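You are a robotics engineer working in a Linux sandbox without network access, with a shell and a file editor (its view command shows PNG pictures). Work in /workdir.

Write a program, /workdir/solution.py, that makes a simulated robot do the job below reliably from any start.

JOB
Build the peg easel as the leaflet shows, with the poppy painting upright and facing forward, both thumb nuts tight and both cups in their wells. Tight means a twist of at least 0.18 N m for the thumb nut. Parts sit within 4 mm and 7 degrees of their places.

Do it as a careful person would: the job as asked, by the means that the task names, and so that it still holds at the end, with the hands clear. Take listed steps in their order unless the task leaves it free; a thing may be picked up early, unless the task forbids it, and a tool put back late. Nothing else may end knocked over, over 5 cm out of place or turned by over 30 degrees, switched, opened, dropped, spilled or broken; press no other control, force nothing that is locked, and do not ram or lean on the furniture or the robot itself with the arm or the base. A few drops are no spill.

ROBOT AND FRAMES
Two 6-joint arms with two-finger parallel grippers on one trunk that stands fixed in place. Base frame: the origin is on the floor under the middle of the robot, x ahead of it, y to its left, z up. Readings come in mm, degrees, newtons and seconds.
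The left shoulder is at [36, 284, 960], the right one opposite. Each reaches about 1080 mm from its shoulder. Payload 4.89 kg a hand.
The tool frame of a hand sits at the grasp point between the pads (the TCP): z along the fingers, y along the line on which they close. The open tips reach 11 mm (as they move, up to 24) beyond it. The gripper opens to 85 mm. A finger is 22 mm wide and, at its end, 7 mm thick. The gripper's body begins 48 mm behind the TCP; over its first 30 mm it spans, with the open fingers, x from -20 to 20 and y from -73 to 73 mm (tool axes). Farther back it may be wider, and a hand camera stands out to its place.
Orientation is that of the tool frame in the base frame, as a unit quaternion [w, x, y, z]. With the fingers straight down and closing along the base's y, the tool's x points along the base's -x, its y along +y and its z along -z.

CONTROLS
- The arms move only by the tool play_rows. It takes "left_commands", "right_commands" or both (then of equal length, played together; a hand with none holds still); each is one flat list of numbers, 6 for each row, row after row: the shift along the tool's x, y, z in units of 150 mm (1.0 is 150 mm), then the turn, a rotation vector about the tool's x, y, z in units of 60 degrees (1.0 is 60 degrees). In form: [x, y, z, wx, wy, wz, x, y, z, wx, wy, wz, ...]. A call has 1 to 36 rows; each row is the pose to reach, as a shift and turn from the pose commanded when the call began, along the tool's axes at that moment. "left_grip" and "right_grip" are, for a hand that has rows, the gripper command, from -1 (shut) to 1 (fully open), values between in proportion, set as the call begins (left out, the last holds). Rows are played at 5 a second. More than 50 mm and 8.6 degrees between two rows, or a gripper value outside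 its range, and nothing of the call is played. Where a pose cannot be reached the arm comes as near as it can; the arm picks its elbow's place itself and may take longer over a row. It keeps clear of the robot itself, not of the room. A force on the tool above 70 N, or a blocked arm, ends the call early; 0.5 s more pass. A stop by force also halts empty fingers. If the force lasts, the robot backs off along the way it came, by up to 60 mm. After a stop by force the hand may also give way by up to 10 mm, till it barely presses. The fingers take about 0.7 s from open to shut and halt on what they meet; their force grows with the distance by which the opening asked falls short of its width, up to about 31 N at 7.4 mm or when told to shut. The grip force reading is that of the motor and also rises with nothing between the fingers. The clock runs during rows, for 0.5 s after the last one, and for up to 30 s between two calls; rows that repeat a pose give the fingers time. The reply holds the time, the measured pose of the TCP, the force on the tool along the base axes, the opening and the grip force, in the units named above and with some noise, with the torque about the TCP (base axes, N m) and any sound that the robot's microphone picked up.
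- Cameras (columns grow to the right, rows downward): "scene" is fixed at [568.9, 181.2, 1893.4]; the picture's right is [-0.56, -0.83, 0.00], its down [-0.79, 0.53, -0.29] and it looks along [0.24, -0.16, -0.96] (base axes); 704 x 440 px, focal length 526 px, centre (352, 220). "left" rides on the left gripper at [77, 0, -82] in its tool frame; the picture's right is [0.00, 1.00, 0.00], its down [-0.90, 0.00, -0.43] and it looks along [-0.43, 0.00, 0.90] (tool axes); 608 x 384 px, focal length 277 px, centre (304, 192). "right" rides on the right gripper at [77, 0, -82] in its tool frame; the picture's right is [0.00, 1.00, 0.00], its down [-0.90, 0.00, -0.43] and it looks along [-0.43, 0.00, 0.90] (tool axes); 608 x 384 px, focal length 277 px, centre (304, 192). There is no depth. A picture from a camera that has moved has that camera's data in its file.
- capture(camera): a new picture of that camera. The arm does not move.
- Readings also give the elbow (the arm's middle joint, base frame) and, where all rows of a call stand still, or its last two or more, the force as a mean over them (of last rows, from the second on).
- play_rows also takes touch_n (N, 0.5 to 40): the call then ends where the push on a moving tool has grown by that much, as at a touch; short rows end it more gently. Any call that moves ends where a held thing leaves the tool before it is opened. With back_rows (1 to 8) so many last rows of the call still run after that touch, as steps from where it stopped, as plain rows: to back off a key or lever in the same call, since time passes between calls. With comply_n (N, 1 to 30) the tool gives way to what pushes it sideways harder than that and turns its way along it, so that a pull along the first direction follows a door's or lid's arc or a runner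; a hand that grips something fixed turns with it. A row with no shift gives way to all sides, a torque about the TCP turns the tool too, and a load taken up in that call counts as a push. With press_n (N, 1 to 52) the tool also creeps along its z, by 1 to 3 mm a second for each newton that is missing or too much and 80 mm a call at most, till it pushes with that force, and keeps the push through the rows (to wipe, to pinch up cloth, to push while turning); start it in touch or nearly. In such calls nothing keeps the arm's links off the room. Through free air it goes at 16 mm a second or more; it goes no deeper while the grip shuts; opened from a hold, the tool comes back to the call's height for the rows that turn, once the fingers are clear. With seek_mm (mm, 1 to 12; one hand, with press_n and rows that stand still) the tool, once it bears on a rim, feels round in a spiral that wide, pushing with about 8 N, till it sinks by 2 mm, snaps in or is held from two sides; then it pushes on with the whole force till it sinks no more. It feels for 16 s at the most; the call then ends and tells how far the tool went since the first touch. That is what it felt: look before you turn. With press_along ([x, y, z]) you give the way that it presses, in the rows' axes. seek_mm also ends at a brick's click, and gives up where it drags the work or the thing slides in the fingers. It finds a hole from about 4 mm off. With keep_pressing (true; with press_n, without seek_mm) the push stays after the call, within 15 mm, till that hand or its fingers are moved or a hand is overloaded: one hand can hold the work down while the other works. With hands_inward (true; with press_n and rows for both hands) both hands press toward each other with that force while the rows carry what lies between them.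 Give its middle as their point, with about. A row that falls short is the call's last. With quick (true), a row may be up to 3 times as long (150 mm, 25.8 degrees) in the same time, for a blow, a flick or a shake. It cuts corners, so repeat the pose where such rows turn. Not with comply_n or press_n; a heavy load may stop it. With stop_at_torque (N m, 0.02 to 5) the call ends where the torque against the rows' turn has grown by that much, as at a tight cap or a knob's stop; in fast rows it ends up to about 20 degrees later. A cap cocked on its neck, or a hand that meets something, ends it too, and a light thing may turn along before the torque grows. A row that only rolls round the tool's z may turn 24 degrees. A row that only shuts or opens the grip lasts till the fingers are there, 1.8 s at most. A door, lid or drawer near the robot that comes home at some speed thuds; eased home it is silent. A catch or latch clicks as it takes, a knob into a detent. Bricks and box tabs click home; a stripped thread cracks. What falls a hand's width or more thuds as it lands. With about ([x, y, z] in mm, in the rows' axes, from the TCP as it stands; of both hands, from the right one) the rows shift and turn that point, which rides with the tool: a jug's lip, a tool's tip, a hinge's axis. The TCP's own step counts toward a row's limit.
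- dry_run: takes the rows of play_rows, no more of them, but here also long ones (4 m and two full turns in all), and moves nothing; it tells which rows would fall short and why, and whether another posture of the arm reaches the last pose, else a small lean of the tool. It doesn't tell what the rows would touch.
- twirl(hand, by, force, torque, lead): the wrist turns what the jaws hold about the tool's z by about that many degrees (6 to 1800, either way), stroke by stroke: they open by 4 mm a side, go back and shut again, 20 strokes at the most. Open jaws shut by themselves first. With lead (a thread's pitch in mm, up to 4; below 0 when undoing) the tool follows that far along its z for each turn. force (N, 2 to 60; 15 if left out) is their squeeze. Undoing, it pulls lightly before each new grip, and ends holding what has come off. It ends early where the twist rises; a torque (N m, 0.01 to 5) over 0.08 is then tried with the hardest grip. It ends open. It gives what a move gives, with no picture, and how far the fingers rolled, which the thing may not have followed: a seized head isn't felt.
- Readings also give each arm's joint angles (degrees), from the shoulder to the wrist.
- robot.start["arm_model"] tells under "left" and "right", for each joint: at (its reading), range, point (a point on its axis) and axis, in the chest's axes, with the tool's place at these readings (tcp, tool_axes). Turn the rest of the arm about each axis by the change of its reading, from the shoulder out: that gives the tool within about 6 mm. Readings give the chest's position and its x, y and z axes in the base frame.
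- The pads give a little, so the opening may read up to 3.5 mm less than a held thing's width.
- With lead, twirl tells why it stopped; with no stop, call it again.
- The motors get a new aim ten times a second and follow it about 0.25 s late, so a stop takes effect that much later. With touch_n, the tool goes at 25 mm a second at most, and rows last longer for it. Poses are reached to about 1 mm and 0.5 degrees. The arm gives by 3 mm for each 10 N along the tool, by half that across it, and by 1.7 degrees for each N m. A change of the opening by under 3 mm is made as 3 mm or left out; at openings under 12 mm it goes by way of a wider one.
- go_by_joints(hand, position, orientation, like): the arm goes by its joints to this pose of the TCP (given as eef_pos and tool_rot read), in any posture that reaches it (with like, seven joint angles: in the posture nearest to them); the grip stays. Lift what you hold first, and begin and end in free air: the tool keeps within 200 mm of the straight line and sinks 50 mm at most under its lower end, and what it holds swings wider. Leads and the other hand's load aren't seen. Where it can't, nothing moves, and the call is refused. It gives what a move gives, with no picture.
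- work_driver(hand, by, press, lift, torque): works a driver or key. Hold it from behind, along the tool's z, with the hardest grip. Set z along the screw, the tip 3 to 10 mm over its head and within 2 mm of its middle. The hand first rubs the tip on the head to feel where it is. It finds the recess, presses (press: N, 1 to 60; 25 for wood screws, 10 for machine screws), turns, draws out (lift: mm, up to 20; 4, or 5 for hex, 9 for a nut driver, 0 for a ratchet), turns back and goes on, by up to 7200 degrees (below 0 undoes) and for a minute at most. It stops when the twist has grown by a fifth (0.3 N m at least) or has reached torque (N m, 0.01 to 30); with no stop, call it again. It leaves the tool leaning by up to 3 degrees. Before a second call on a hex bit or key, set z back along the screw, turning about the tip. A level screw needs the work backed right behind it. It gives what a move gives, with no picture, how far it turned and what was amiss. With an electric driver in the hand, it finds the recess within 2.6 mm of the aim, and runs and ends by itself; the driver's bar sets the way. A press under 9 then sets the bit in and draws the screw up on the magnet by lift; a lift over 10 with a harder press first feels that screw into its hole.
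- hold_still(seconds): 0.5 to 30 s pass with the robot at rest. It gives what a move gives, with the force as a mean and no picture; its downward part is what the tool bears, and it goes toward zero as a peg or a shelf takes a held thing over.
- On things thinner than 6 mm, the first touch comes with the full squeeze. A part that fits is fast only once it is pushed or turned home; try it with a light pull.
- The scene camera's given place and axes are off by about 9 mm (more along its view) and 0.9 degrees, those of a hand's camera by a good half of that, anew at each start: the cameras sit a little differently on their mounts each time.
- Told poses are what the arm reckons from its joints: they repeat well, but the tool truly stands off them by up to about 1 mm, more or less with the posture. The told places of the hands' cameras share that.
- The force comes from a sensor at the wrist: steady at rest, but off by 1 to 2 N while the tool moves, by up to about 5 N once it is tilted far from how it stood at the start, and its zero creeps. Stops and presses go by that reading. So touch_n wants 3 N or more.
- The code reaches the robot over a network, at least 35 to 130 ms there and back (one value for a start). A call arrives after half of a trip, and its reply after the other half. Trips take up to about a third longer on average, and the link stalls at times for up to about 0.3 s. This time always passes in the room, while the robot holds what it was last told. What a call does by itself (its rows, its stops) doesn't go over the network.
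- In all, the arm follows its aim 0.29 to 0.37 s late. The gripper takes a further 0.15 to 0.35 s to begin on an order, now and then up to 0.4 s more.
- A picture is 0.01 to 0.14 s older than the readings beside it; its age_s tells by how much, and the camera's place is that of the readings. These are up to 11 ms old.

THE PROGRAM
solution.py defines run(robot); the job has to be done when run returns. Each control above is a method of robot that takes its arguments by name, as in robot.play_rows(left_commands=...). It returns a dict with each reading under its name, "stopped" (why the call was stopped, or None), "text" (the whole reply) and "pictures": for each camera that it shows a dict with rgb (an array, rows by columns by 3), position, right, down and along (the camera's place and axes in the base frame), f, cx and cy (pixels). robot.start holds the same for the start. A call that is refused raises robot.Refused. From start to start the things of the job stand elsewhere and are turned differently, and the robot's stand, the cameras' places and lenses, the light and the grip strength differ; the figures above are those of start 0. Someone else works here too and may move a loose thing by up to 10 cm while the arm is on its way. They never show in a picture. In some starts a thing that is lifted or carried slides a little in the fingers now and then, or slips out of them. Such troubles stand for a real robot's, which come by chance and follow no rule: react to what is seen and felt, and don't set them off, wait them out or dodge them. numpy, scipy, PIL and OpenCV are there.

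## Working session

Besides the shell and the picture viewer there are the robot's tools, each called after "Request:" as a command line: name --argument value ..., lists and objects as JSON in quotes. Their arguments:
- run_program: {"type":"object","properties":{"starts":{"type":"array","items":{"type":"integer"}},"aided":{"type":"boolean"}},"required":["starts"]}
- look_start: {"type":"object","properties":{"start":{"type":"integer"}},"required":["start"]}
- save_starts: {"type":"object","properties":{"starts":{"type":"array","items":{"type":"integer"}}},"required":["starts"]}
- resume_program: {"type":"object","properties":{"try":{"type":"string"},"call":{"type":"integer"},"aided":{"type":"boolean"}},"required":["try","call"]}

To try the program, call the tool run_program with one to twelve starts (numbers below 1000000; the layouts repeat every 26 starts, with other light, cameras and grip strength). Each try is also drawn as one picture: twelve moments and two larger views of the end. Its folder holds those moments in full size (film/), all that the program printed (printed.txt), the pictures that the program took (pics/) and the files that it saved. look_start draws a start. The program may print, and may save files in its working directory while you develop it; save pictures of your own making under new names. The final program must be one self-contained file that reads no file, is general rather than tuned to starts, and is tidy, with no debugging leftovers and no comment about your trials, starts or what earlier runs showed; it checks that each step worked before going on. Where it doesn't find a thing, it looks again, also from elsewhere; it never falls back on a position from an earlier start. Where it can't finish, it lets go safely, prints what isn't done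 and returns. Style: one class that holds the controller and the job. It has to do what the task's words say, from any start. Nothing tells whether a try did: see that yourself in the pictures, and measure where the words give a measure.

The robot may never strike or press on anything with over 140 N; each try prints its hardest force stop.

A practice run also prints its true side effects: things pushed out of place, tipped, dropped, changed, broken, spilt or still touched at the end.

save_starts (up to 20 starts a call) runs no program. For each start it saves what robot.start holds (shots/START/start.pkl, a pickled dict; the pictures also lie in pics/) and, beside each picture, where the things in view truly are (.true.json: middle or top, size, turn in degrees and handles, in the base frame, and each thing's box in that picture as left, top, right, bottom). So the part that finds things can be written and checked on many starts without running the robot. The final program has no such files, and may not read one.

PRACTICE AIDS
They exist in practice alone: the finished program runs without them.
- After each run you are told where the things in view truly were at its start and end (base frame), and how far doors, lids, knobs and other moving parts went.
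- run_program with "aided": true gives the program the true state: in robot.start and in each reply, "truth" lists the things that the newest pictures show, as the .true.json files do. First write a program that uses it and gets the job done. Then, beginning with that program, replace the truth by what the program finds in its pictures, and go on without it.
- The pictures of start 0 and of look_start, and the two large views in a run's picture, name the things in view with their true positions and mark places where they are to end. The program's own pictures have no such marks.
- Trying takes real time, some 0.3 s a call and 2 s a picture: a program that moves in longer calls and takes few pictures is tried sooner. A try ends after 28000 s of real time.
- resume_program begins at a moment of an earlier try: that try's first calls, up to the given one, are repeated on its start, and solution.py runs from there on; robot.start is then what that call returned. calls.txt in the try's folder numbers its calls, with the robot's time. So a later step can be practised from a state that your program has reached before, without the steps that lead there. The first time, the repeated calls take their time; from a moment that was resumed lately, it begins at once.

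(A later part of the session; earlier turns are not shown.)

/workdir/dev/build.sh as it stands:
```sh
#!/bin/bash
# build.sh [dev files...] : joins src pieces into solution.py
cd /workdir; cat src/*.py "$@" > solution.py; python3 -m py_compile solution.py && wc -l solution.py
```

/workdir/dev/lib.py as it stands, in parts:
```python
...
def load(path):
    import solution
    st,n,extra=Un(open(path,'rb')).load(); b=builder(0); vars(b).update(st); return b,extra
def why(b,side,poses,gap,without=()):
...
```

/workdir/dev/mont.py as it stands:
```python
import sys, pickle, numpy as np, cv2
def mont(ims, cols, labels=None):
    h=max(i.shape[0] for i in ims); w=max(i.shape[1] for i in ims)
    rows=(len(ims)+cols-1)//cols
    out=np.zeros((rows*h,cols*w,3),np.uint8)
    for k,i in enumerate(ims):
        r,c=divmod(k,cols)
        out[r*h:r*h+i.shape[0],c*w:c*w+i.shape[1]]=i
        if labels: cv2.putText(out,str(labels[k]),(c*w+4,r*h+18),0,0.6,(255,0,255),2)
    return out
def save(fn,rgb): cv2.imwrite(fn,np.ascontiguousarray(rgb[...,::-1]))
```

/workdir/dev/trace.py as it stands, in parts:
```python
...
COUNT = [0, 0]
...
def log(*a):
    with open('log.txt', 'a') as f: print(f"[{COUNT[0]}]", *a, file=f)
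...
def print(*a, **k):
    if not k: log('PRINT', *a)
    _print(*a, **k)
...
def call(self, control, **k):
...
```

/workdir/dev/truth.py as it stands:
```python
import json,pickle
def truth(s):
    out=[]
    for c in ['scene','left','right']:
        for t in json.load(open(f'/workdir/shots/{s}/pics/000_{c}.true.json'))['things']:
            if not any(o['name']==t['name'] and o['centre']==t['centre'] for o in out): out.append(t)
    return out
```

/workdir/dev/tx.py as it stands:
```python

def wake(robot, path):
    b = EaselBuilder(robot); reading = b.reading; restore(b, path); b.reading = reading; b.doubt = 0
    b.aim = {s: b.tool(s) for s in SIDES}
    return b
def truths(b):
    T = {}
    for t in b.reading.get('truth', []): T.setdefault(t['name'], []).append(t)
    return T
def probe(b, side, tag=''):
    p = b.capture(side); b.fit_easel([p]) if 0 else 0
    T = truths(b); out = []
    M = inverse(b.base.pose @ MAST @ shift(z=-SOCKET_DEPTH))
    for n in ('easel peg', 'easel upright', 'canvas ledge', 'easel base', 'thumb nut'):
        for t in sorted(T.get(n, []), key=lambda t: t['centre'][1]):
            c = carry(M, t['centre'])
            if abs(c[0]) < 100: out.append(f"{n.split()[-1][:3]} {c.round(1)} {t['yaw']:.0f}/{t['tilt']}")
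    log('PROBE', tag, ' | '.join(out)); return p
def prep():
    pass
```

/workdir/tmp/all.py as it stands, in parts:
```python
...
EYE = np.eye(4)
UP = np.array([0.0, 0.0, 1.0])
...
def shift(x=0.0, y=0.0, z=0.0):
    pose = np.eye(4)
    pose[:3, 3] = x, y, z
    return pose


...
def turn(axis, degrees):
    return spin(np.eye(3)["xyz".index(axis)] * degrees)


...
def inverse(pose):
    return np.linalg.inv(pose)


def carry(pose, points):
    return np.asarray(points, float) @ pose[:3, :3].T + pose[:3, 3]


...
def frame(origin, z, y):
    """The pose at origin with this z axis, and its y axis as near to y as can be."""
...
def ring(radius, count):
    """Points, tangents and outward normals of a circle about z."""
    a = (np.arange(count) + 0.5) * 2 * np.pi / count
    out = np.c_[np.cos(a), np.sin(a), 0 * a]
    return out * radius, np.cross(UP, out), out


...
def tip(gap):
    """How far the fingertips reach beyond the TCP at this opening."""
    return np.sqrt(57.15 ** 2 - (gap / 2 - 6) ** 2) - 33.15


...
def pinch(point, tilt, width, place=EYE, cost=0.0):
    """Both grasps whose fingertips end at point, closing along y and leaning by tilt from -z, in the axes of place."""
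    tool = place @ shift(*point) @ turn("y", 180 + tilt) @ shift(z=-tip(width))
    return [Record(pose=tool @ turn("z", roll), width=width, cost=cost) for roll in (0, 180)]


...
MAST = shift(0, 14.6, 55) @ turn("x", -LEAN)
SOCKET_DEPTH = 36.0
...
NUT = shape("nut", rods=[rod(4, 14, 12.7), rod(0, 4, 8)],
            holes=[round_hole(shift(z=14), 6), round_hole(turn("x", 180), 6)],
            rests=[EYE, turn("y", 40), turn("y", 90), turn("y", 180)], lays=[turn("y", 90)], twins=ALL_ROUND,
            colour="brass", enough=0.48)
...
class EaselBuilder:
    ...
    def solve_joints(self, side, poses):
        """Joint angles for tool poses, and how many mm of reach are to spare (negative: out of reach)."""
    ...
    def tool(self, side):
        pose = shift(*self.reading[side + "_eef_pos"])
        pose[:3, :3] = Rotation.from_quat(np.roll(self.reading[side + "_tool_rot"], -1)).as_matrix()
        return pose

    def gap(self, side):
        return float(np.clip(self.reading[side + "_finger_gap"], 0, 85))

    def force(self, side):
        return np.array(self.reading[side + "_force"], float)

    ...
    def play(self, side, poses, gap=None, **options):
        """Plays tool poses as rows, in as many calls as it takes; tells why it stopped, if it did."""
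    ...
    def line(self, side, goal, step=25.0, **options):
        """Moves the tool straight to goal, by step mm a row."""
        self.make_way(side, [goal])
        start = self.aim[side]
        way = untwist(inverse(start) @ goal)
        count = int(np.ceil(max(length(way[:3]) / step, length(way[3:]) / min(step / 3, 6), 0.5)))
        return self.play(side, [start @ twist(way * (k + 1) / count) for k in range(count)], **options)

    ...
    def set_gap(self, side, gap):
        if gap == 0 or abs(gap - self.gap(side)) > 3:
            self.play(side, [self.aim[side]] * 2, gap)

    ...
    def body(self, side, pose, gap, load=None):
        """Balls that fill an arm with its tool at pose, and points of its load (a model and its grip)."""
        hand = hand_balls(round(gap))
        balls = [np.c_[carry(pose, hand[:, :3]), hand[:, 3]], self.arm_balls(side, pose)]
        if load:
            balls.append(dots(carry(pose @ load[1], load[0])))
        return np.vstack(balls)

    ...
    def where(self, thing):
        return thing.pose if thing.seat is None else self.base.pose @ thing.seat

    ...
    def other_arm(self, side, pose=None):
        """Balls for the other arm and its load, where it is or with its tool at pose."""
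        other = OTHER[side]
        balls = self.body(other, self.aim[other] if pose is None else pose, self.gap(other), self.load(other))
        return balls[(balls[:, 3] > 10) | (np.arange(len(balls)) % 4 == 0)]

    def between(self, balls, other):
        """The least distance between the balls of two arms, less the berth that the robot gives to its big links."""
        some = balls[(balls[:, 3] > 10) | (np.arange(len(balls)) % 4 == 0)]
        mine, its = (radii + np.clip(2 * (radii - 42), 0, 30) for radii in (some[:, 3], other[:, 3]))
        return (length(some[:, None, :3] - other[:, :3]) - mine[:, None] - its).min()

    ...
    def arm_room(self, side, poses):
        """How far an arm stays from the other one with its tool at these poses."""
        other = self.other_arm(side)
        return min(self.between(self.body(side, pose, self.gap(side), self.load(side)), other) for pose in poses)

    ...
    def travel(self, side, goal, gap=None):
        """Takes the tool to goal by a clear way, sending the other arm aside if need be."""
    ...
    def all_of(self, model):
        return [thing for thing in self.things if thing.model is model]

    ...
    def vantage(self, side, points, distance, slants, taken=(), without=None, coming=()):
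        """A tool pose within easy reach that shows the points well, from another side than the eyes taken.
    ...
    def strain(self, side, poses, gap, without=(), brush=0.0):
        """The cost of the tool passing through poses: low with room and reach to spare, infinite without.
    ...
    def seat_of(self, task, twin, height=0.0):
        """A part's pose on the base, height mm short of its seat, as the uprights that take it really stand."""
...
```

View /workdir/runs/018_start0/pics/661_right.png

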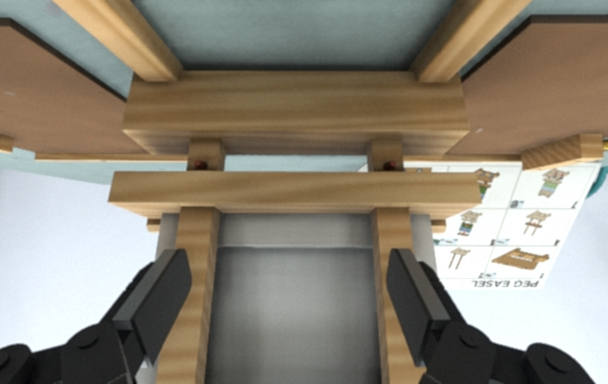

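```bash
cd /workdir; cat > dev/t1.py <<'E'

def roll(b, side, degrees, step, gap, sink=0.0, wait=0, **options):
    n = int(np.ceil(abs(degrees) / step))
    rows = [[0] * 6] * wait + [[0, 0, sink * k / n / 150, 0, 0, degrees * k / n / 60] for k in range(1, n + 1)]
    r = b.call('play_rows', **{side + '_commands': np.ravel(rows).tolist(), side + '_grip': gap / 42.5 - 1}, **options)
    b.aim[side] = b.tool(side) if r['stopped'] else b.aim[side] @ shift(z=sink) @ turn('z', degrees)
    T = np.array(r[side + '_torque']) @ b.aim[side][:3, :3]
    log('roll', degrees, 't', r['t'], 'j', r[side + '_joint angles'][6], 'F', b.force(side), 'Tz', round(T[2], 3), 'gap', b.gap(side), b.tool(side)[:3, 3], r['stopped'])
    return r
def run(robot):
    b = wake(robot, '/workdir/runs/017_start0/c0555_install.pkl'); COUNT[0] = 602
    task = b.tasks[8]; nut = min(b.all_of(NUT), key=lambda t: t.pose[0, 3]); nut.meant = task.seat; nut.seat = b.seat_of(task, EYE, 7); task.part = nut
    b.set_gap('left', 34)
    rolls = [b.aim['left'] @ turn('z', r) for r in range(0, 360, 30)]
    pts = np.vstack([carry(b.where(t.part), ring(3, 6)[0] - 23 * UP) for t in b.tasks[2:4]])
    pose = b.vantage('right', pts, 170, (70, 85), coming=rolls)
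    b.travel('right', pose, gap=85)
    probe(b, 'right', 'start')
    j = lambda: b.reading['left_joint angles'][6]
    j0 = j(); roll(b, 'left', -20, 24, 34); sign = -np.sign(j() - j0); log('sign', sign)
    sink = 0.9
    for k in range(6):
        roll(b, 'left', -(168 + sign * j()), 23.9, 34, wait=2 * (k > 0))
        try: roll(b, 'left', 334, 23.9, 0, sink, wait=1, stop_at_torque=0.12)
        except Setback as e:
            log(e); sink = 0; roll(b, 'left', 334, 23.9, 0, wait=1, stop_at_torque=0.12)
        probe(b, 'right', k)
    roll(b, 'left', -(168 + sign * j()), 23.9, 34, wait=2)
    roll(b, 'left', 60, 10, 0, wait=3, stop_at_torque=0.1)
    for k in range(45):
        r = roll(b, 'left', 6, 6, 0)
        if abs(np.array(r['left_torque']) @ b.aim['left'][:3, 2]) > 0.3: break
    probe(b, 'right', 'end')
    roll(b, 'left', 0.1, 6, 34, wait=3)
    probe(b, 'right', 'end')
E
dev/build.sh dev/trace.py dev/tx.py dev/t1.py
```

```text
2173 solution.py
```

Request:
resume_program --try "017_start0" --call 602 --aided true

```text
start 0: the program ran to its end; ended at 1179 s after 54 calls; force stops 0; side effects: none; picture: runs/020_start0/film.png
truly, at the start (base frame, mm): easel base middle [813.0, -14.0, 770.0], turned 0.0 degrees; easel upright middle [863.0, 205.0, 754.0], turned -90.0 degrees; easel peg middle [776.0, 379.0, 762.0], turned 1.0 degrees; dipper cup middle [703.0, 284.0, 759.0], turned 102.0 degrees; easel upright middle [863.0, 149.0, 754.0], turned -90.0 degrees; easel peg middle [819.0, 416.0, 748.0], turned 96.0 degrees; dipper cup middle [699.0, -348.0, 759.0], turned 149.0 degrees; canvas ledge middle [861.0, -203.0, 760.0], turned -1.0 degrees; poppy field painting middle [857.0, -387.0, 811.0], turned 179.0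 degrees; top canvas holder middle [904.0, -294.0, 757.0], turned -1.0 degrees; head rail middle [900.0, 265.0, 754.0], turned 0.0 degrees; thumb nut middle [947.0, 404.0, 747.0], turned 102.0 degrees; thumb nut middle [882.0, 384.0, 747.0], turned 45.0 degrees; upright parts board middle [860.0, 245.0, 758.0], turned -90.0 degrees; ledge parts board middle [859.0, -292.0, 753.0], turned -91.0 degrees
truly, at the end (base frame, mm): easel base middle [793.0, -32.0, 770.0], turned 70.0 degrees; easel upright middle [780.0, 36.0, 892.0], turned 70.0 degrees; easel peg middle [803.0, 27.0, 816.0], turned 96.0 degrees; dipper cup middle [703.0, 284.0, 759.0], turned 102.0 degrees; easel upright middle [739.0, -77.0, 892.0], turned 70.0 degrees; easel peg middle [762.0, -85.0, 816.0], turned -137.0 degrees; dipper cup middle [699.0, -349.0, 759.0], turned 148.0 degrees; canvas ledge middle [781.0, -28.0, 838.0], turned 70.0 degrees; poppy field painting middle [772.0, -24.0, 908.0], turned 70.0 degrees; top canvas holder middle [753.0, -18.0, 973.0], turned 70.0 degrees; head rail middle [736.0, -11.0, 1002.0], turned -110.0 degrees; thumb nut middle [947.0, 404.0, 747.0], turned 102.0 degrees; thumb nut middle [714.0, -68.0, 1017.0], turned -78.0 degrees; upright parts board middle [860.0, 245.0, 758.0], turned -90.0 degrees; ledge parts board middle [859.0, -292.0, 753.0], turned -91.0 degrees
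```

```bash
cd /workdir; grep -E "PROBE|roll |sign|refus" runs/020_start0/log.txt | sed 's/| upr.*| bas/| bas/' | cut -c1-300
```

```text
[607] PROBE start peg [-60.5  -3.7  55.9] -122/82 | peg [59.5 -4.3 55.8] 121/82 | bas [-0.5 -8.9  8.8] 90/0 | nut [-61.6   1.  269.6] -45/12
[608] roll -20 t 1083.2 j -42.8 F [ 0.5 -1.   0.2] Tz 0.004 gap 34.3 [ 709.1  -67.6 1042.6] None
[608] sign -1.0
[609] roll -210.8 t 1085.6 j 167.8 F [ 0.7 -1.1 -0.1] Tz -0.011 gap 34.3 [ 709.2  -67.5 1043. ] None
[610] roll 334 t 1091.3 j -165.9 F [1.8 0.5 0.2] Tz 0.001 gap 25.7 [ 709.8  -67.7 1040.7] None
[611] PROBE 0 peg [-60.5  -3.9  56.9] -120/82 | peg [58.5 -4.3 55.8] 123/82 | bas [-0.5 -8.9  8.8] 90/0 | nut [-61.6   1.  269.6] -29/12
[612] roll -333.9 t 1096.5 j 167.6 F [ 0.5 -0.8  0.7] Tz 0.002 gap 34.3 [ 709.6  -68.  1041.5] None
[613] roll 334 t 1101.7 j -166.0 F [1.4 0.7 0.4] Tz -0.018 gap 25.7 [ 709.7  -67.  1039.5] None
[614] PROBE 1 peg [-60.5  -4.9  56.7] -122/82 | peg [58.5 -4.3 55.8] 120/82 | bas [-0.5 -8.9  8.8] 90/0 | nut [-61.6   1.2 268.6] 1/12
[615] roll -334.0 t 1105.8 j 168.0 F [ 0.8 -0.9  0.4] Tz -0.015 gap 34.3 [ 709.9  -67.6 1040.7] None
[616] roll 334 t 1112.5 j -166.0 F [0.8 0.1 0.1] Tz -0.002 gap 25.7 [ 710.1  -67.3 1039.7] None
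[617] PROBE 2 peg [-60.5  -4.9  56.7] -121/82 | peg [58.5 -5.5 56.6] 120/82 | bas [-0.5 -8.9  8.8] 90/0 | nut [-61.6   1.4 267.6] 31/12
[618] roll -334.0 t 1116.9 j 167.9 F [ 1.3 -1.2  0.7] Tz -0.026 gap 34.3 [ 710.2  -67.7 1040.4] None
[619] roll 334 t 1122.8 j -166.1 F [ 1.2 -0.2  2.7] Tz 0.005 gap 25.7 [ 709.8  -67.3 1040.3] None
[620] PROBE 3 peg [-60.5  -4.9  56.7] -122/82 | peg [58.5 -5.5 56.6] 119/82 | bas [-0.5 -8.9  8.8] 90/0 | nut [-61.6   1.8 265.7] 62/12
[621] roll -334.1 t 1126.9 j 168.0 F [ 0.8 -0.5  0.5] Tz 0.0 gap 34.3 [ 710.2  -67.8 1038.9] None
[622] roll 334 t 1133.8 j -166.1 F [ 1.3 -0.1  0.2] Tz 0.0 gap 25.7 [ 710.8  -67.4 1037.5] None
[623] PROBE 4 peg [-60.5  -5.9  56.5] -120/82 | peg [58.5 -5.5 56.6] 120/82 | bas [-0.5 -8.9  8.8] 90/0 | nut [-61.6   0.9 265.5] 91/12
[624] roll -334.1 t 1139.0 j 167.9 F [ 0.8 -0.7  0.7] Tz -0.003 gap 34.3 [ 710.   -68.3 1038.3] None
[625] roll 334 t 1144.7 j -165.8 F [1.8 0.2 0.4] Tz -0.018 gap 25.7 [ 710.5  -68.2 1036.8] None
[626] PROBE 5 peg [-60.5  -5.9  56.5] -119/82 | peg [58.5 -5.5 56.6] 121/82 | bas [-0.5 -8.9  8.8] 90/0 | nut [-61.6   1.1 264.5] 121/12
[627] roll -333.8 t 1150.0 j 167.8 F [ 0.6 -1.2  0.8] Tz -0.001 gap 34.3 [ 710.5  -68.  1037.4] None
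[628] roll 60 t 1153.3 j 108.0 F [ 0.1 -0.7  0.9] Tz -0.035 gap 25.1 [ 710.5  -68.2 1037. ] None
[629] roll 6 t 1154.1 j 101.7 F [-0.4 -0.5  1.1] Tz -0.045 gap 25.1 [ 710.5  -68.3 1037. ] None
[630] roll 6 t 1155.0 j 95.9 F [-0.5 -0.3  0.7] Tz -0.057 gap 25.1 [ 710.4  -68.5 1037. ] None
[631] roll 6 t 1155.8 j 89.9 F [-0.5 -0.4  0.6] Tz -0.045 gap 25.1 [ 710.6  -67.9 1036.9] None
[632] roll 6 t 1156.7 j 83.7 F [-0.3 -0.6  1. ] Tz -0.042 gap 25.1 [ 710.5  -67.9 1036.9] None
[633] roll 6 t 1157.5 j 77.8 F [-0.4  0.2  0.7] Tz -0.044 gap 25.7 [ 710.7  -67.9 1036.9] None
[634] roll 6 t 1158.4 j 71.9 F [ 0.1 -0.6  0.3] Tz -0.043 gap 25.7 [ 710.   -67.6 1036.5] None
[635] roll 6 t 1159.2 j 66.0 F [-0.3 -0.4  0.3] Tz -0.052 gap 25.7 [ 710.2  -67.5 1036.6] None
[636] roll 6 t 1160.9 j 60.0 F [-0.2 -0.3  0.5] Tz -0.022 gap 25.7 [ 710.8  -67.7 1036.7] None
[637] roll 6 t 1161.8 j 53.9 F [ 0.7  0.1 -1.5] Tz -0.021 gap 25.7 [ 711.   -68.2 1037. ] None
[638] roll 6 t 1162.7 j 48.0 F [ 0.7 -0.4 -0.6] Tz -0.028 gap 25.7 [ 711.   -67.9 1037.1] None
[639] roll 6 t 1163.5 j 42.0 F [ 0.9 -0.4  0. ] Tz -0.029 gap 25.7 [ 710.5  -68.2 1036.9] None
[640] roll 6 t 1164.4 j 35.7 F [ 0.9 -0.5  0. ] Tz -0.036 gap 25.7 [ 710.8  -67.8 1036.9] None
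[641] roll 6 t 1165.3 j 30.0 F [ 0.9  0.2 -0.8] Tz -0.033 gap 25.7 [ 710.4  -68.  1036.7] None
[642] roll 6 t 1166.2 j 23.7 F [ 1.4 -0.8 -0.3] Tz -0.029 gap 25.7 [ 711.1  -68.3 1036.9] None
[643] roll 6 t 1167.0 j 18.0 F [ 1.4  0.1 -0.4] Tz -0.025 gap 25.7 [ 711.1  -68.7 1036.9] None
[644] roll 6 t 1167.9 j 11.7 F [ 0.8 -0.9 -0.9] Tz -0.032 gap 25.7 [ 711.1  -68.4 1036.8] None
[645] roll 6 t 1168.7 j 5.7 F [ 1.3 -1.1  0.1] Tz -0.054 gap 25.7 [ 711.5  -68.2 1036.8] None
[646] roll 6 t 1169.6 j 0.0 F [ 1.5 -0.7 -1.9] Tz -0.069 gap 25.7 [ 710.7  -68.1 1036.9] None
[647] roll 6 t 1170.4 j -5.8 F [ 1.4  0.7 -0.9] Tz -0.182 gap 25.7 [ 710.8  -68.4 1036.9] None
[648] roll 6 t 1171.3 j -11.9 F [ 1.1  0.3 -0.7] Tz -0.243 gap 25.7 [ 711.1  -68.1 1036.9] None
[649] roll 6 t 1172.1 j -17.8 F [ 0.8 -1.5 -2.6] Tz -0.193 gap 25.1 [ 710.8  -68.8 1036.8] None
[650] roll 6 t 1173.0 j -24.0 F [ 0.6 -0.7 -1.1] Tz -0.208 gap 25.1 [ 710.4  -68.1 1036.9] None
[651] roll 6 t 1173.8 j -29.8 F [ 1.1 -0.9 -2.6] Tz -0.223 gap 25.1 [ 710.7  -68.1 1037. ] None
[652] roll 6 t 1174.7 j -35.8 F [ 1.2 -1.8 -1.3] Tz -0.185 gap 25.1 [ 710.7  -68.3 1036.9] None
[653] roll 6 t 1175.5 j -41.5 F [ 1.1 -0.4 -0.6] Tz -0.353 gap 25.7 [ 711.2  -67.7 1036.8] None
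[654] PROBE end peg [-77.5  -3.   57.1] -137/83 | peg [ 34.6 -42.8  48.7] 99/83 | bas [-24.4 -23.6   5.7] 70/0 | nut [-62.6   1.1 264.5] -80/12
[655] roll 0.1 t 1178.5 j -42.3 F [ 0.9 -1.5  0.5] Tz 0.003 gap 34.3 [ 710.9  -68.4 1037.9] None
[656] PROBE end peg [-77.5  -3.   57.1] -137/82 | peg [ 34.6 -42.8  48.7] 96/82 | bas [-24.4 -23.6   5.7] 70/0 | nut [-60.6   2.3 263.7] -78/12
```

```bash
cd /workdir; cat > dev/t1.py <<'E'

def roll(b, side, degrees, step, gap, sink=0.0, wait=0, **options):
    n = int(np.ceil(abs(degrees) / step))
    rows = [[0] * 6] * wait + [[0, 0, sink * k / n / 150, 0, 0, degrees * k / n / 60] for k in range(1, n + 1)]
    t0 = b.reading['t']
    r = b.call('play_rows', **{side + '_commands': np.ravel(rows).tolist(), side + '_grip': gap / 42.5 - 1}, **options)
    b.aim[side] = b.tool(side) if r['stopped'] or 'press_n' in options else b.aim[side] @ shift(z=sink) @ turn('z', degrees)
    T = np.array(r[side + '_torque']) @ b.aim[side][:3, :3]
    log('roll', round(degrees), len(rows), options, 'sink', sink, 'took', round(r['t'] - t0, 1), 'j', r[side + '_joint angles'][6], 'F', b.force(side), 'Tz', round(T[2], 3), 'gap', b.gap(side), r[side + '_gripper_force'], b.tool(side)[:3, 3], (r['stopped'] or '')[:60])
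    return r
def run(robot):
    b = wake(robot, '/workdir/runs/017_start0/c0555_install.pkl'); COUNT[0] = 602
    task = b.tasks[8]; nut = min(b.all_of(NUT), key=lambda t: t.pose[0, 3]); nut.meant = task.seat; nut.seat = b.seat_of(task, EYE, 7); task.part = nut
    b.set_gap('left', 34)
    rolls = [b.aim['left'] @ turn('z', r) for r in range(0, 360, 30)]
    F = b.base.pose @ MAST @ shift(z=-SOCKET_DEPTH)
    plans = []
    for az in (0, 10, -10, 20, -20):
        for ro in (0, 180):
            T = F @ shift(0, -9, 49.5) @ turn('z', az) @ frame([0, 0, 0], [0, -1, 0], [1, 0, 0]) @ shift(z=-tip(0)) @ turn('z', ro)
            c = b.strain('right', [T @ shift(z=-50), T @ shift(z=-20), T], 0)
            log(az, ro, c, b.solve_joints('right', T), b.arm_room('right', [T]))
            plans.append((c, len(plans), T))
    T = min(plans)[2]
    b.travel('right', T @ shift(z=-50), gap=0)
    probe(b, 'right', 'start')
    b.line('right', T, step=5, touch_n=4); log(b.force('right'))
    for k in range(6):
        b.play('right', [shift(*F[:3, 2]) @ b.aim['right']] * 3); log('lift', k + 1, b.force('right'), b.reading.get('right_mean force'))
        if k == 4: break
    probe(b, 'right', 'lifted')
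    j = lambda: b.reading['left_joint angles'][6]
    variants = [dict(gap=0, sink=0.9, stop_at_torque=0.12), dict(gap=0, sink=0, stop_at_torque=0.12), dict(gap=0, sink=1.8), dict(gap=17, sink=0.9, wait=1), dict(gap=17, sink=0.9, wait=1, stop_at_torque=0.12), dict(gap=0, sink=0.9)]
    for v in variants:
        roll(b, 'left', -(168 - j()), 23.9, 34, wait=1)
        roll(b, 'left', 334, 23.9, **v)
        probe(b, 'right', '')
    for k in range(3):
        roll(b, 'left', -(168 - j()), 23.9, 34, wait=1)
        roll(b, 'left', 0.01, 10, 0, wait=1)
        r = roll(b, 'left', 334, 10, 0, stop_at_torque=0.15, press_n=12)
        probe(b, 'right', 'stop')
        if r['stopped']: break
    for k in range(8):
        if abs(np.array(r['left_torque']) @ b.aim['left'][:3, 2]) > 0.3: break
        r = roll(b, 'left', 3, 3, 0, press_n=12)
    probe(b, 'right', 'end')
    roll(b, 'left', 0.1, 6, 34, wait=3)
    for k in range(3):
        b.call('hold_still', seconds=30); probe(b, 'right', 'wait')
    b.line('right', T, step=2); b.line('right', T @ shift(z=-50), step=8)
    probe(b, 'right', 'end')
E
dev/build.sh dev/trace.py dev/tx.py dev/t1.py
```

```text
2190 solution.py
```

Request:
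resume_program --try "017_start0" --call 602 --aided true

```text
start 0: the program ran to its end; ended at 1275 s after 56 calls; force stops 0; side effects: ez head is still touched; picture: runs/021_start0/film.png
truly, at the start (base frame, mm): easel base middle [813.0, -14.0, 770.0], turned 0.0 degrees; easel upright middle [863.0, 205.0, 754.0], turned -90.0 degrees; easel peg middle [776.0, 379.0, 762.0], turned 1.0 degrees; dipper cup middle [703.0, 284.0, 759.0], turned 102.0 degrees; easel upright middle [863.0, 149.0, 754.0], turned -90.0 degrees; easel peg middle [819.0, 416.0, 748.0], turned 96.0 degrees; dipper cup middle [699.0, -348.0, 759.0], turned 149.0 degrees; canvas ledge middle [861.0, -203.0, 760.0], turned -1.0 degrees; poppy field painting middle [857.0, -387.0, 811.0], turned 179.0 degrees; top canvas holder middle [904.0, -294.0, 757.0], turned -1.0 degrees; head rail middle [900.0, 265.0, 754.0], turned 0.0 degrees; thumb nut middle [947.0, 404.0, 747.0], turned 102.0 degrees; thumb nut middle [882.0, 384.0, 747.0], turned 45.0 degrees; upright parts board middle [860.0, 245.0, 758.0], turned -90.0 degrees; ledge parts board middle [859.0, -292.0, 753.0], turned -91.0 degrees
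truly, at the end (base frame, mm): easel base middle [777.0, -10.0, 770.0], turned 89.0 degrees; easel upright middle [742.0, 49.0, 892.0], turned 90.0 degrees; dipper cup middle [703.0, 284.0, 759.0], turned 102.0 degrees; easel upright middle [740.0, -71.0, 892.0], turned 90.0 degrees; dipper cup middle [699.0, -348.0, 759.0], turned 149.0 degrees; canvas ledge middle [764.0, -10.0, 838.0], turned 89.0 degrees; poppy field painting middle [754.0, -9.0, 908.0], turned 89.0 degrees; top canvas holder middle [734.0, -11.0, 973.0], turned 89.0 degrees; head rail middle [717.0, -13.0, 1002.0], turned -92.0 degrees; thumb nut middle [947.0, 404.0, 747.0], turned 102.0 degrees; thumb nut middle [713.0, -72.0, 1017.0], turned 30.0 degrees; upright parts board middle [860.0, 245.0, 758.0], turned -90.0 degrees; ledge parts board middle [859.0, -292.0, 753.0], turned -91.0 degrees
```

```bash
cd /workdir; cat runs/021_start0/log.txt | grep -v "^\[[0-9]*\]     [lr] " | sed 's/| upr.*| led/| led/' | cut -c1-300
```

```text
[603] 0 0 inf (array([ 29.92,  85.05,  64.85, 253.68, 119.37,  -6.86]), array(124.14)) 169.49355079357701
[603] 0 180 inf (array([ 29.92,  85.05,  64.85, 253.68, 119.37, 173.14]), array(-99.)) 150.17044481221404
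[603] 10 0 inf (array([ 25.73,  82.95,  71.73, 256.93, 105.34,  -5.39]), array(151.62)) 155.3276301137659
[603] 10 180 inf (array([ 25.73,  82.95,  71.73, 256.93, 105.34, 174.61]), array(-99.)) 144.19158244341423
[603] -10 0 inf (array([ 33.38,  88.22,  54.95, 249.31, 132.63,  -8.97]), array(88.97)) 174.2846248364079
[603] -10 180 inf (array([ 33.38,  88.22,  54.95, 249.31, 132.63, 171.03]), array(88.97)) 156.5914955097135
[603] 20 0 inf (array([ 21.04,  81.56,  76.07, 258.88,  90.79,  -4.31]), array(170.17)) 146.03850714915865
[603] 20 180 inf (array([ 21.04,  81.56,  76.07, 258.88,  90.79, 175.69]), array(-99.)) 137.8453784915837
[603] -20 0 inf (array([ 36.02,  93.36,  40.4 , 243.64, 144.97, -12.33]), array(47.17)) 188.18694247217422
[603] -20 180 inf (array([ 36.02,  93.36,  40.4 , 243.64, 144.97, 167.67]), array(47.17)) 163.22357445798164
[610] PROBE start upr [-60.6   0.8 135.6] 90/12 | led [-0.5 -9.3 78.3] 90/12 | bas [-0.5 -8.9  8.8] 90/0 | nut [-61.6   1.  269.6] -45/12
[611] [-0.1 -3.  -1.3]
[612] lift 1 [-0.6 -2.9 -3.9] [-0.37, -2.84, -3.56]
[613] lift 2 [-1.6 -2.6 -6. ] [-1.24, -2.68, -5.53]
[614] lift 3 [-1.6 -2.7 -6.5] [-1.66, -2.54, -6.25]
[615] lift 4 [-2.6 -2.7 -8.8] [-2.24, -2.71, -8.41]
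[616] lift 5 [-2.9 -3.5 -8.7] [-2.61, -2.41, -9.23]
[617] PROBE lifted upr [ 59.4   1.2 135.7] 90/12 | led [-0.5 -9.3 78.3] 90/11 | bas [-0.5 -8.9  8.8] 90/0 | nut [-61.6   1.  269.6] -45/12
[618] roll -231 11 {} sink 0.0 took 3.1 j 168.0 F [ 0.7 -0.8  0.9] Tz 0.007 gap 34.3 0.1 [ 709.3  -67.4 1042.6] 
[619] roll 334 14 {'stop_at_torque': 0.12} sink 0.9 took 6.7 j -165.7 F [2.  0.6 0.6] Tz 0.014 gap 25.7 30.6 [ 709.5  -68.2 1040.7] 
[620] PROBE  upr [ 59.4   1.2 135.7] 90/12 | led [-0.5 -9.3 78.3] 90/12 | bas [-0.5 -8.9  8.8] 90/0 | nut [-61.6   1.  269.6] 1/12
[621] roll -334 15 {} sink 0.0 took 4.9 j 167.8 F [ 1.2 -0.6  0.7] Tz -0.012 gap 34.3 0.1 [ 709.3  -68.5 1041.7] 
[622] roll 334 14 {'stop_at_torque': 0.12} sink 0 took 5.1 j -166.0 F [ 1.7 -0.6  0.7] Tz 0.018 gap 25.7 31.2 [ 709.1  -67.6 1040.8] 
[623] PROBE  upr [ 59.4   1.2 135.7] 90/12 | led [-0.5 -9.3 78.3] 90/12 | bas [-0.5 -7.9  9.1] 90/0 | nut [-61.6   2.2 268.8] 31/12
[624] roll -334 15 {} sink 0.0 took 4.4 j 167.8 F [ 1.1 -1.   0.7] Tz 0.012 gap 34.3 0.0 [ 709.4  -67.7 1042.6] 
[625] roll 334 14 {} sink 1.8 took 3.4 j -166.2 F [ 0.4 -1.1  2.6] Tz -0.04 gap 25.7 31.1 [ 709.2  -67.7 1041.4] 
[626] PROBE  upr [ 58.4   1.2 135.7] 90/12 | led [-0.5 -9.3 78.3] 90/10 | bas [-0.5 -7.9  9.1] 90/0 | nut [-61.6   2.6 266.9] 91/12
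[627] roll -334 15 {} sink 0.0 took 5.0 j 167.9 F [ 0.6 -1.5  0.5] Tz 0.006 gap 34.3 0.1 [ 709.7  -68.5 1040. ] 
[628] roll 334 15 {} sink 0.9 took 5.3 j -165.8 F [1.9 0.  0.5] Tz 0.044 gap 25.7 30.2 [ 710.   -68.4 1038.1] 
[629] PROBE  upr [ 58.4   1.2 135.7] 89/12 | led [-0.5 -9.3 78.3] 89/11 | bas [-1.5 -7.9  9.1] 89/0 | nut [-61.6   2.6 266.9] 120/12
[630] roll -334 15 {} sink 0.0 took 5.2 j 167.9 F [ 1.1 -1.   0.4] Tz -0.003 gap 34.3 0.1 [ 710.4  -68.3 1039.5] 
[631] roll 334 15 {'stop_at_torque': 0.12} sink 0.9 took 6.5 j -166.0 F [ 1.5 -0.5  0.3] Tz 0.015 gap 25.7 29.1 [ 710.6  -67.6 1037.8] 
[632] PROBE  upr [ 58.4   1.2 135.7] 89/12 | led [-0.5 -9.3 78.3] 89/11 | bas [-1.5 -7.9  9.1] 89/0 | nut [-61.6   1.8 265.7] 150/12
[633] roll -334 15 {} sink 0.0 took 5.0 j 167.7 F [ 0.9 -1.2  0.3] Tz -0.003 gap 34.3 0.0 [ 710.2  -68.5 1037.8] 
[634] roll 334 14 {} sink 0.9 took 4.3 j -166.2 F [ 1.9 -1.1  0.3] Tz 0.011 gap 26.4 30.5 [ 710.3  -67.7 1036.6] 
[635] PROBE  upr [ 59.4   1.2 135.7] 89/12 | led [-0.5 -9.3 78.3] 89/11 | bas [-1.5 -7.9  9.1] 89/0 | nut [-61.6   2.8 265.9] -163/12
[636] roll -334 15 {} sink 0.0 took 4.1 j 168.0 F [ 0.5 -1.   0.5] Tz -0.012 gap 34.0 0.1 [ 710.4  -68.  1037.7] 
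[637] roll 0 2 {} sink 0.0 took 2.3 j 167.9 F [-0.2 -1.   3.1] Tz -0.004 gap 26.1 30.6 [ 710.2  -68.  1038.1] 
[638] roll 334 34 {'stop_at_torque': 0.15, 'press_n': 12} sink 0.0 took 3.7 j 28.6 F [-0.2 -0.2  2.3] Tz 0.037 gap 26.1 30.6 [ 710.9  -68.3 1035.4] stopped in row 16 (left hand): the torque grew by the amount
[639] PROBE stop upr [ 58.4   1.2 135.7] 89/12 | led [ -1.5 -10.3  78.1] 90/8 | bas [-1.5 -7.9  9.1] 89/0 | nut [-61.6  -0.9 264.1] 53/11
[640] roll 3 1 {'press_n': 12} sink 0.0 took 1.0 j 25.7 F [-1.4  0.2  8.6] Tz -0.021 gap 26.1 30.8 [ 711.2  -68.7 1035.4] 
[641] roll 3 1 {'press_n': 12} sink 0.0 took 0.8 j 22.7 F [-2.6 -0.4 10.3] Tz -0.09 gap 26.1 31.1 [ 711.2  -68.6 1035.3] 
[642] roll 3 1 {'press_n': 12} sink 0.0 took 0.9 j 20.1 F [-3.2  0.6 11.3] Tz -0.183 gap 26.1 30.9 [ 710.8  -68.7 1035.2] 
[643] roll 3 1 {'press_n': 12} sink 0.0 took 0.8 j 17.0 F [-2.   0.5 11.2] Tz -0.067 gap 26.1 30.6 [ 710.8  -69.  1035.2] 
[644] roll 3 1 {'press_n': 12} sink 0.0 took 0.9 j 13.9 F [-1.7  0.2 11.3] Tz -0.082 gap 26.1 31.1 [ 711.   -68.9 1035.2] 
[645] roll 3 1 {'press_n': 12} sink 0.0 took 0.8 j 10.8 F [-3.2 -0.6 11.4] Tz -0.133 gap 26.1 31.2 [ 711.   -68.4 1035.2] 
[646] roll 3 1 {'press_n': 12} sink 0.0 took 0.9 j 8.1 F [-2.8 -0.2 11.3] Tz -0.127 gap 26.1 30.8 [ 710.7  -69.  1034.9] 
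[647] roll 3 1 {'press_n': 12} sink 0.0 took 0.8 j 5.1 F [-2.9 -0.4 11.4] Tz -0.139 gap 26.1 31.0 [ 710.7  -68.7 1034.8] 
[648] PROBE end upr [ 57.4  -0.8 135.3] 89/11 | led [ -1.5 -10.3  78.1] 89/9 | bas [-1.5 -7.9  9.1] 89/0 | nut [-62.6   0.1 264.3] 29/11
[649] roll 0 4 {} sink 0.0 took 2.2 j 4.4 F [-1.4 -0.9 10.4] Tz -0.043 gap 35.3 1.2 [ 712.2  -68.2 1034.4] 
[651] PROBE wait upr [ 57.4   1.2 135.7] 90/12 | led [-2.5 -9.3 78.3] 89/9 | bas [-1.5 -7.9  9.1] 89/0 | nut [-64.6   3.2 263.9] 30/12
[653] PROBE wait upr [ 57.4   1.2 135.7] 90/12 | led [-2.5 -9.3 78.3] 89/9 | bas [-1.5 -7.9  9.1] 89/0 | nut [-64.6   3.2 263.9] 30/12
[655] PROBE wait upr [ 56.4   1.2 135.7] 90/12 | led [-2.5 -9.3 78.3] 89/9 | bas [-2.5 -7.9  9.1] 89/0 | nut [-64.6   3.2 263.9] 30/12
[656]   SHORT right [746.53  -7.45 804.88] (np.float64(12.452822859862895), np.float64(2.9316291697374917))
[658] PROBE end upr [-63.6   2.8 136. ] 90/12 | led [-2.5 -9.3 78.3] 89/9 | bas [-2.5 -7.9  9.1] 89/0 | nut [-64.6   3.2 263.9] 30/12
```

```bash
cd /workdir; export OMP_NUM_THREADS=1 OPENBLAS_NUM_THREADS=1; cat > tmp/a.py <<'E'
exec(open('/workdir/dev/lib.py').read())
b,_=load('/workdir/runs/017_start0/c0555_install.pkl')
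print(b.table)
F=b.base.pose@MAST@shift(z=-SOCKET_DEPTH)
for az in (-10,-15,-20):
  for tilt in (0,3):
   for ro in (180,186,174):
    T = F @ shift(0, -9, 49.5) @ turn('z', az) @turn('x',tilt)@ frame([0, 0, 0], [0, -1, 0], [1, 0, 0]) @ shift(z=-tip(0)) @ turn('z', ro)
    P=[T @ shift(z=-50), T @ shift(z=-20), T]
    print(az,tilt,ro,why(b,'right',P,0), b.solve_joints('right',T)[0].round())
E
python3 tmp/a.py; python3 - <<'E'
import cv2, numpy as np, glob
f=sorted(glob.glob('/workdir/runs/021_start0/pics/*right.png')); print(f[-14:])
cv2.imwrite('/workdir/tmp/a.png', np.hstack([cv2.imread(f[-13]),cv2.imread(f[-1])]))
E
```

```text
namespace(height=740.0, near=np.float64(660.1738761723116), far=np.float64(1030.1738761723116))
-10 0 180 (np.float64(-997.8), 'table', 0, array([-123.,  -22., -242.]), np.float64(52.0)) [ 33.  88.  55. 249. 133. 171.]
-10 0 186 reach [-99. -99. -99.] [ 37.  87.  60. 255. 136. 176.] [ 33.  88.  55. 249. 133. 177.]
-10 0 174 (np.float64(-997.8), 'table', 0, array([-120.,  -35., -242.]), np.float64(52.0)) [ 33.  88.  55. 249. 133. 165.]
-10 3 180 reach [-99. -99. -99.] [ 37.  85.  64. 252. 136. 173.] [ 34.  86.  59. 247. 133. 174.]
-10 3 186 reach [-99. -99. -99.] [ 37.  85.  64. 252. 136. 179.] [ 34.  86.  59. 247. 133. 180.]
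-10 3 174 (np.float64(-914.5), 'table', 0, array([-122.,  -29., -242.]), np.float64(52.0)) [ 34.  86.  59. 247. 133. 168.]
-15 0 180 (np.float64(-982.0), 'table', 0, array([-122.,  -26., -242.]), np.float64(52.0)) [ 35.  90.  48. 247. 139. 170.]
-15 0 186 reach [-99. -99. -99.] [ 38.  90.  53. 252. 142. 174.] [ 35.  90.  48. 247. 139. 176.]
-15 0 174 (np.float64(-982.0), 'table', 0, array([-119.,  -39., -242.]), np.float64(52.0)) [ 35.  90.  48. 247. 139. 164.]
-15 3 180 reach [ 98.  89. -99.] [ 35.  88.  53. 244. 139. 173.] [ 35.  88.  53. 244. 139. 173.]
-15 3 186 reach [-99. -99. -99.] [ 38.  87.  58. 249. 143. 178.] [ 35.  88.  53. 244. 139. 179.]
-15 3 174 (np.float64(-902.5), 'table', 0, array([-121.,  -31., -242.]), np.float64(52.0)) [ 35.  88.  53. 244. 139. 167.]
-20 0 180 (np.float64(-959.2), 'table', 0, array([-121.,  -32., -242.]), np.float64(52.0)) [ 36.  93.  40. 244. 145. 168.]
-20 0 186 reach [ 57. -99. -99.] [ 37.  93.  42. 246. 146. 173.] [ 36.  93.  40. 244. 145. 174.]
-20 0 174 (np.float64(-959.2), 'table', 0, array([-117.,  -44., -242.]), np.float64(52.0)) [ 36.  93.  40. 244. 145. 162.]
-20 3 180 (np.float64(-885.4), 'table', 0, array([-123.,  -22., -242.]), np.float64(52.0)) [ 36.  90.  46. 241. 146. 172.]
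-20 3 186 reach [-99. -99. -99.] [ 40.  89.  50. 245. 149. 176.] [ 36.  90.  46. 241. 146. 178.]
-20 3 174 (np.float64(-885.4), 'table', 0, array([-120.,  -34., -242.]), np.float64(52.0)) [ 36.  90.  46. 241. 146. 166.]
['/workdir/runs/021_start0/pics/666_right.png', '/workdir/runs/021_start0/pics/673_right.png', '/workdir/runs/021_start0/pics/676_right.png', '/workdir/runs/021_start0/pics/679_right.png', '/workdir/runs/021_start0/pics/683_right.png', '/workdir/runs/021_start0/pics/686_right.png', '/workdir/runs/021_start0/pics/689_right.png', '/workdir/runs/021_start0/pics/692_right.png', '/workdir/runs/021_start0/pics/696_right.png', '/workdir/runs/021_start0/pics/705_right.png', '/workdir/runs/021_start0/pics/709_right.png', '/workdir/runs/021_start0/pics/711_right.png', '/workdir/runs/021_start0/pics/713_right.png', '/workdir/runs/021_start0/pics/717_right.png']
```

View /workdir/tmp/a.png

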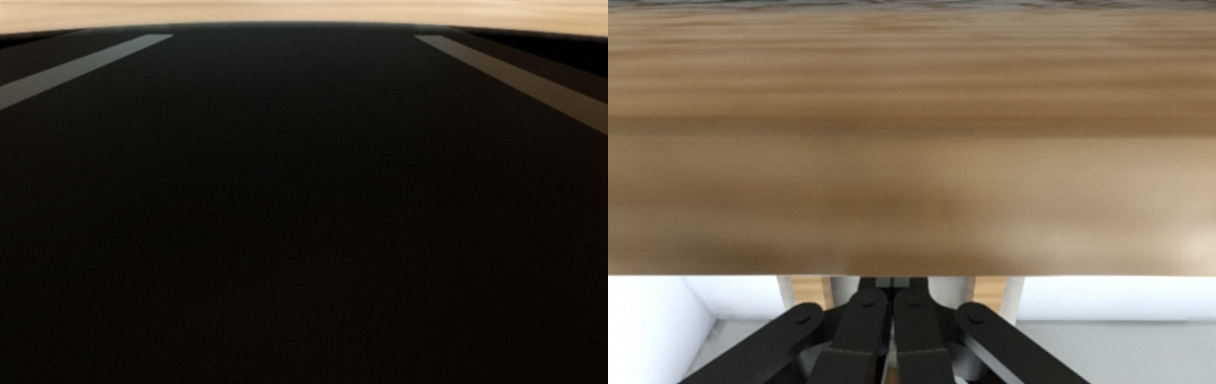

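```bash
cd /workdir; python3 - <<'E'
s=open('dev/t1.py').read()
s=s[:s.index('def run(robot)')]+'''def run(robot):
    b = wake(robot, '/workdir/runs/017_start0/c0555_install.pkl'); COUNT[0] = 602
    task = b.tasks[8]; nut = min(b.all_of(NUT), key=lambda t: t.pose[0, 3]); nut.meant = task.seat; nut.seat = b.seat_of(task, EYE, 7); task.part = nut
    b.set_gap('left', 34)
    rolls = [b.aim['left'] @ turn('z', r) for r in range(0, 360, 30)]
    pts = np.vstack([carry(b.where(t.part), ring(3, 6)[0] - 23 * UP) for t in b.tasks[2:4]])
    view = b.vantage('right', pts, 170, (70, 85), coming=rolls)
    b.travel('right', view, gap=85); probe(b, 'right', 'start')
    ledge = b.tasks[4].part; L = b.where(ledge); plans = []
    other = np.vstack([b.other_arm('right', p) for p in rolls])
    for end in (1, -1):
        for tilt in (45, 55, 65):
            for g in pinch([end * 87, 0, 4 + (tilt - 45) / 8], end * tilt, 54):
                T = L @ g.pose; path = [T @ shift(z=-60), T @ shift(z=-25), T]
                c = b.strain('right', path, 68); r = b.between(b.body('right', T, 68), other)
                log(end, tilt, round(c, 1), round(r), b.solve_joints('right', T)[0].round())
                if c < np.inf and r > 0: plans.append((c - tilt / 20, len(plans), T, end))
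    _, _, T, end = min(plans)
    b.travel('right', T @ shift(z=-60), gap=68); probe(b, 'right', 'before')
    b.line('right', T, step=8, touch_n=5)
    def feel(tag):
        b.call('hold_still', seconds=0.6); log(tag, 'F', np.array(b.reading['right_mean force']) @ L[:3, :3], 'T', np.array(b.reading['right_torque']) @ L[:3, :3], b.gap('right'))
    feel('open'); b.set_gap('right', 0); feel('shut'); probe(b, 'right', 'shut')
    P = L @ shift(end * 95, 0, 10)
    for lift, rot in ((1, 0), (1.5, 0), (1.5, 0.4), (1.5, 0.8), (1.5, 1.2)):
        b.play('right', [P @ shift(z=lift) @ turn('y', end * rot) @ inverse(P) @ T] * 2); feel(f'{lift} {rot}'); probe(b, 'right', 'lift')
    j = lambda: b.reading['left_joint angles'][6]
    for k in range(6):
        roll(b, 'left', -(168 - j()), 23.9, 34, wait=1)
        roll(b, 'left', 334, 23.9, 0, 0.9, wait=1, stop_at_torque=0.12)
    feel('stroked'); probe(b, 'right', '')
    for k in range(3):
        roll(b, 'left', -(168 - j()), 23.9, 34, wait=1)
        r = roll(b, 'left', 300, 9, 0, 0.8, wait=1, stop_at_torque=0.12)
        probe(b, 'right', 'stop')
        if r['stopped']: break
    for k in range(12):
        r = roll(b, 'left', 3, 3, 0)
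        if abs(np.array(r['left_torque']) @ b.aim['left'][:3, 2]) > 0.33: break
    feel('tight'); probe(b, 'right', 'end')
    roll(b, 'left', 0.1, 6, 34, wait=3)
    for k in range(3):
        b.call('hold_still', seconds=30); feel('wait'); probe(b, 'right', 'wait')
    b.play('right', [T] * 2); b.set_gap('right', 68); b.line('right', T @ shift(z=-60), step=12)
    b.travel('right', view, gap=85); probe(b, 'right', 'end')
    b.line('left', b.aim['left'] @ shift(z=-50))
'''
open('dev/t1.py','w').write(s)
E
dev/build.sh dev/trace.py dev/tx.py dev/t1.py
```

```text
2194 solution.py
```

Request:
resume_program --try "017_start0" --call 602 --aided true

```text
start 0: the program ran to its end; ended at 1305 s after 78 calls; force stops 0; side effects: none; picture: runs/022_start0/film.png
truly, at the start (base frame, mm): easel base middle [813.0, -14.0, 770.0], turned 0.0 degrees; easel upright middle [863.0, 205.0, 754.0], turned -90.0 degrees; easel peg middle [776.0, 379.0, 762.0], turned 1.0 degrees; dipper cup middle [703.0, 284.0, 759.0], turned 102.0 degrees; easel upright middle [863.0, 149.0, 754.0], turned -90.0 degrees; easel peg middle [819.0, 416.0, 748.0], turned 96.0 degrees; dipper cup middle [699.0, -348.0, 759.0], turned 149.0 degrees; canvas ledge middle [861.0, -203.0, 760.0], turned -1.0 degrees; poppy field painting middle [857.0, -387.0, 811.0], turned 179.0 degrees; top canvas holder middle [904.0, -294.0, 757.0], turned -1.0 degrees; head rail middle [900.0, 265.0, 754.0], turned 0.0 degrees; thumb nut middle [947.0, 404.0, 747.0], turned 102.0 degrees; thumb nut middle [882.0, 384.0, 747.0], turned 45.0 degrees; upright parts board middle [860.0, 245.0, 758.0], turned -90.0 degrees; ledge parts board middle [859.0, -292.0, 753.0],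 turned -91.0 degrees
truly, at the end (base frame, mm): easel base middle [778.0, -7.0, 770.0], turned 90.0 degrees; easel upright middle [742.0, 52.0, 892.0], turned 90.0 degrees; easel peg middle [765.0, 52.0, 816.0], turned 117.0 degrees; dipper cup middle [703.0, 284.0, 759.0], turned 102.0 degrees; easel upright middle [743.0, -68.0, 892.0], turned 90.0 degrees; easel peg middle [764.0, -67.0, 815.0], turned -118.0 degrees; canvas ledge middle [765.0, -7.0, 838.0], turned 90.0 degrees; poppy field painting middle [756.0, -6.0, 908.0], turned 90.0 degrees; top canvas holder middle [736.0, -8.0, 973.0], turned 90.0 degrees; head rail middle [717.0, -7.0, 1002.0], turned -90.0 degrees; thumb nut middle [947.0, 404.0, 747.0], turned 102.0 degrees; thumb nut middle [716.0, -68.0, 1017.0], turned -57.0 degrees; upright parts board middle [860.0, 245.0, 758.0], turned -90.0 degrees; ledge parts board middle [859.0, -292.0, 753.0], turned -91.0 degrees
```

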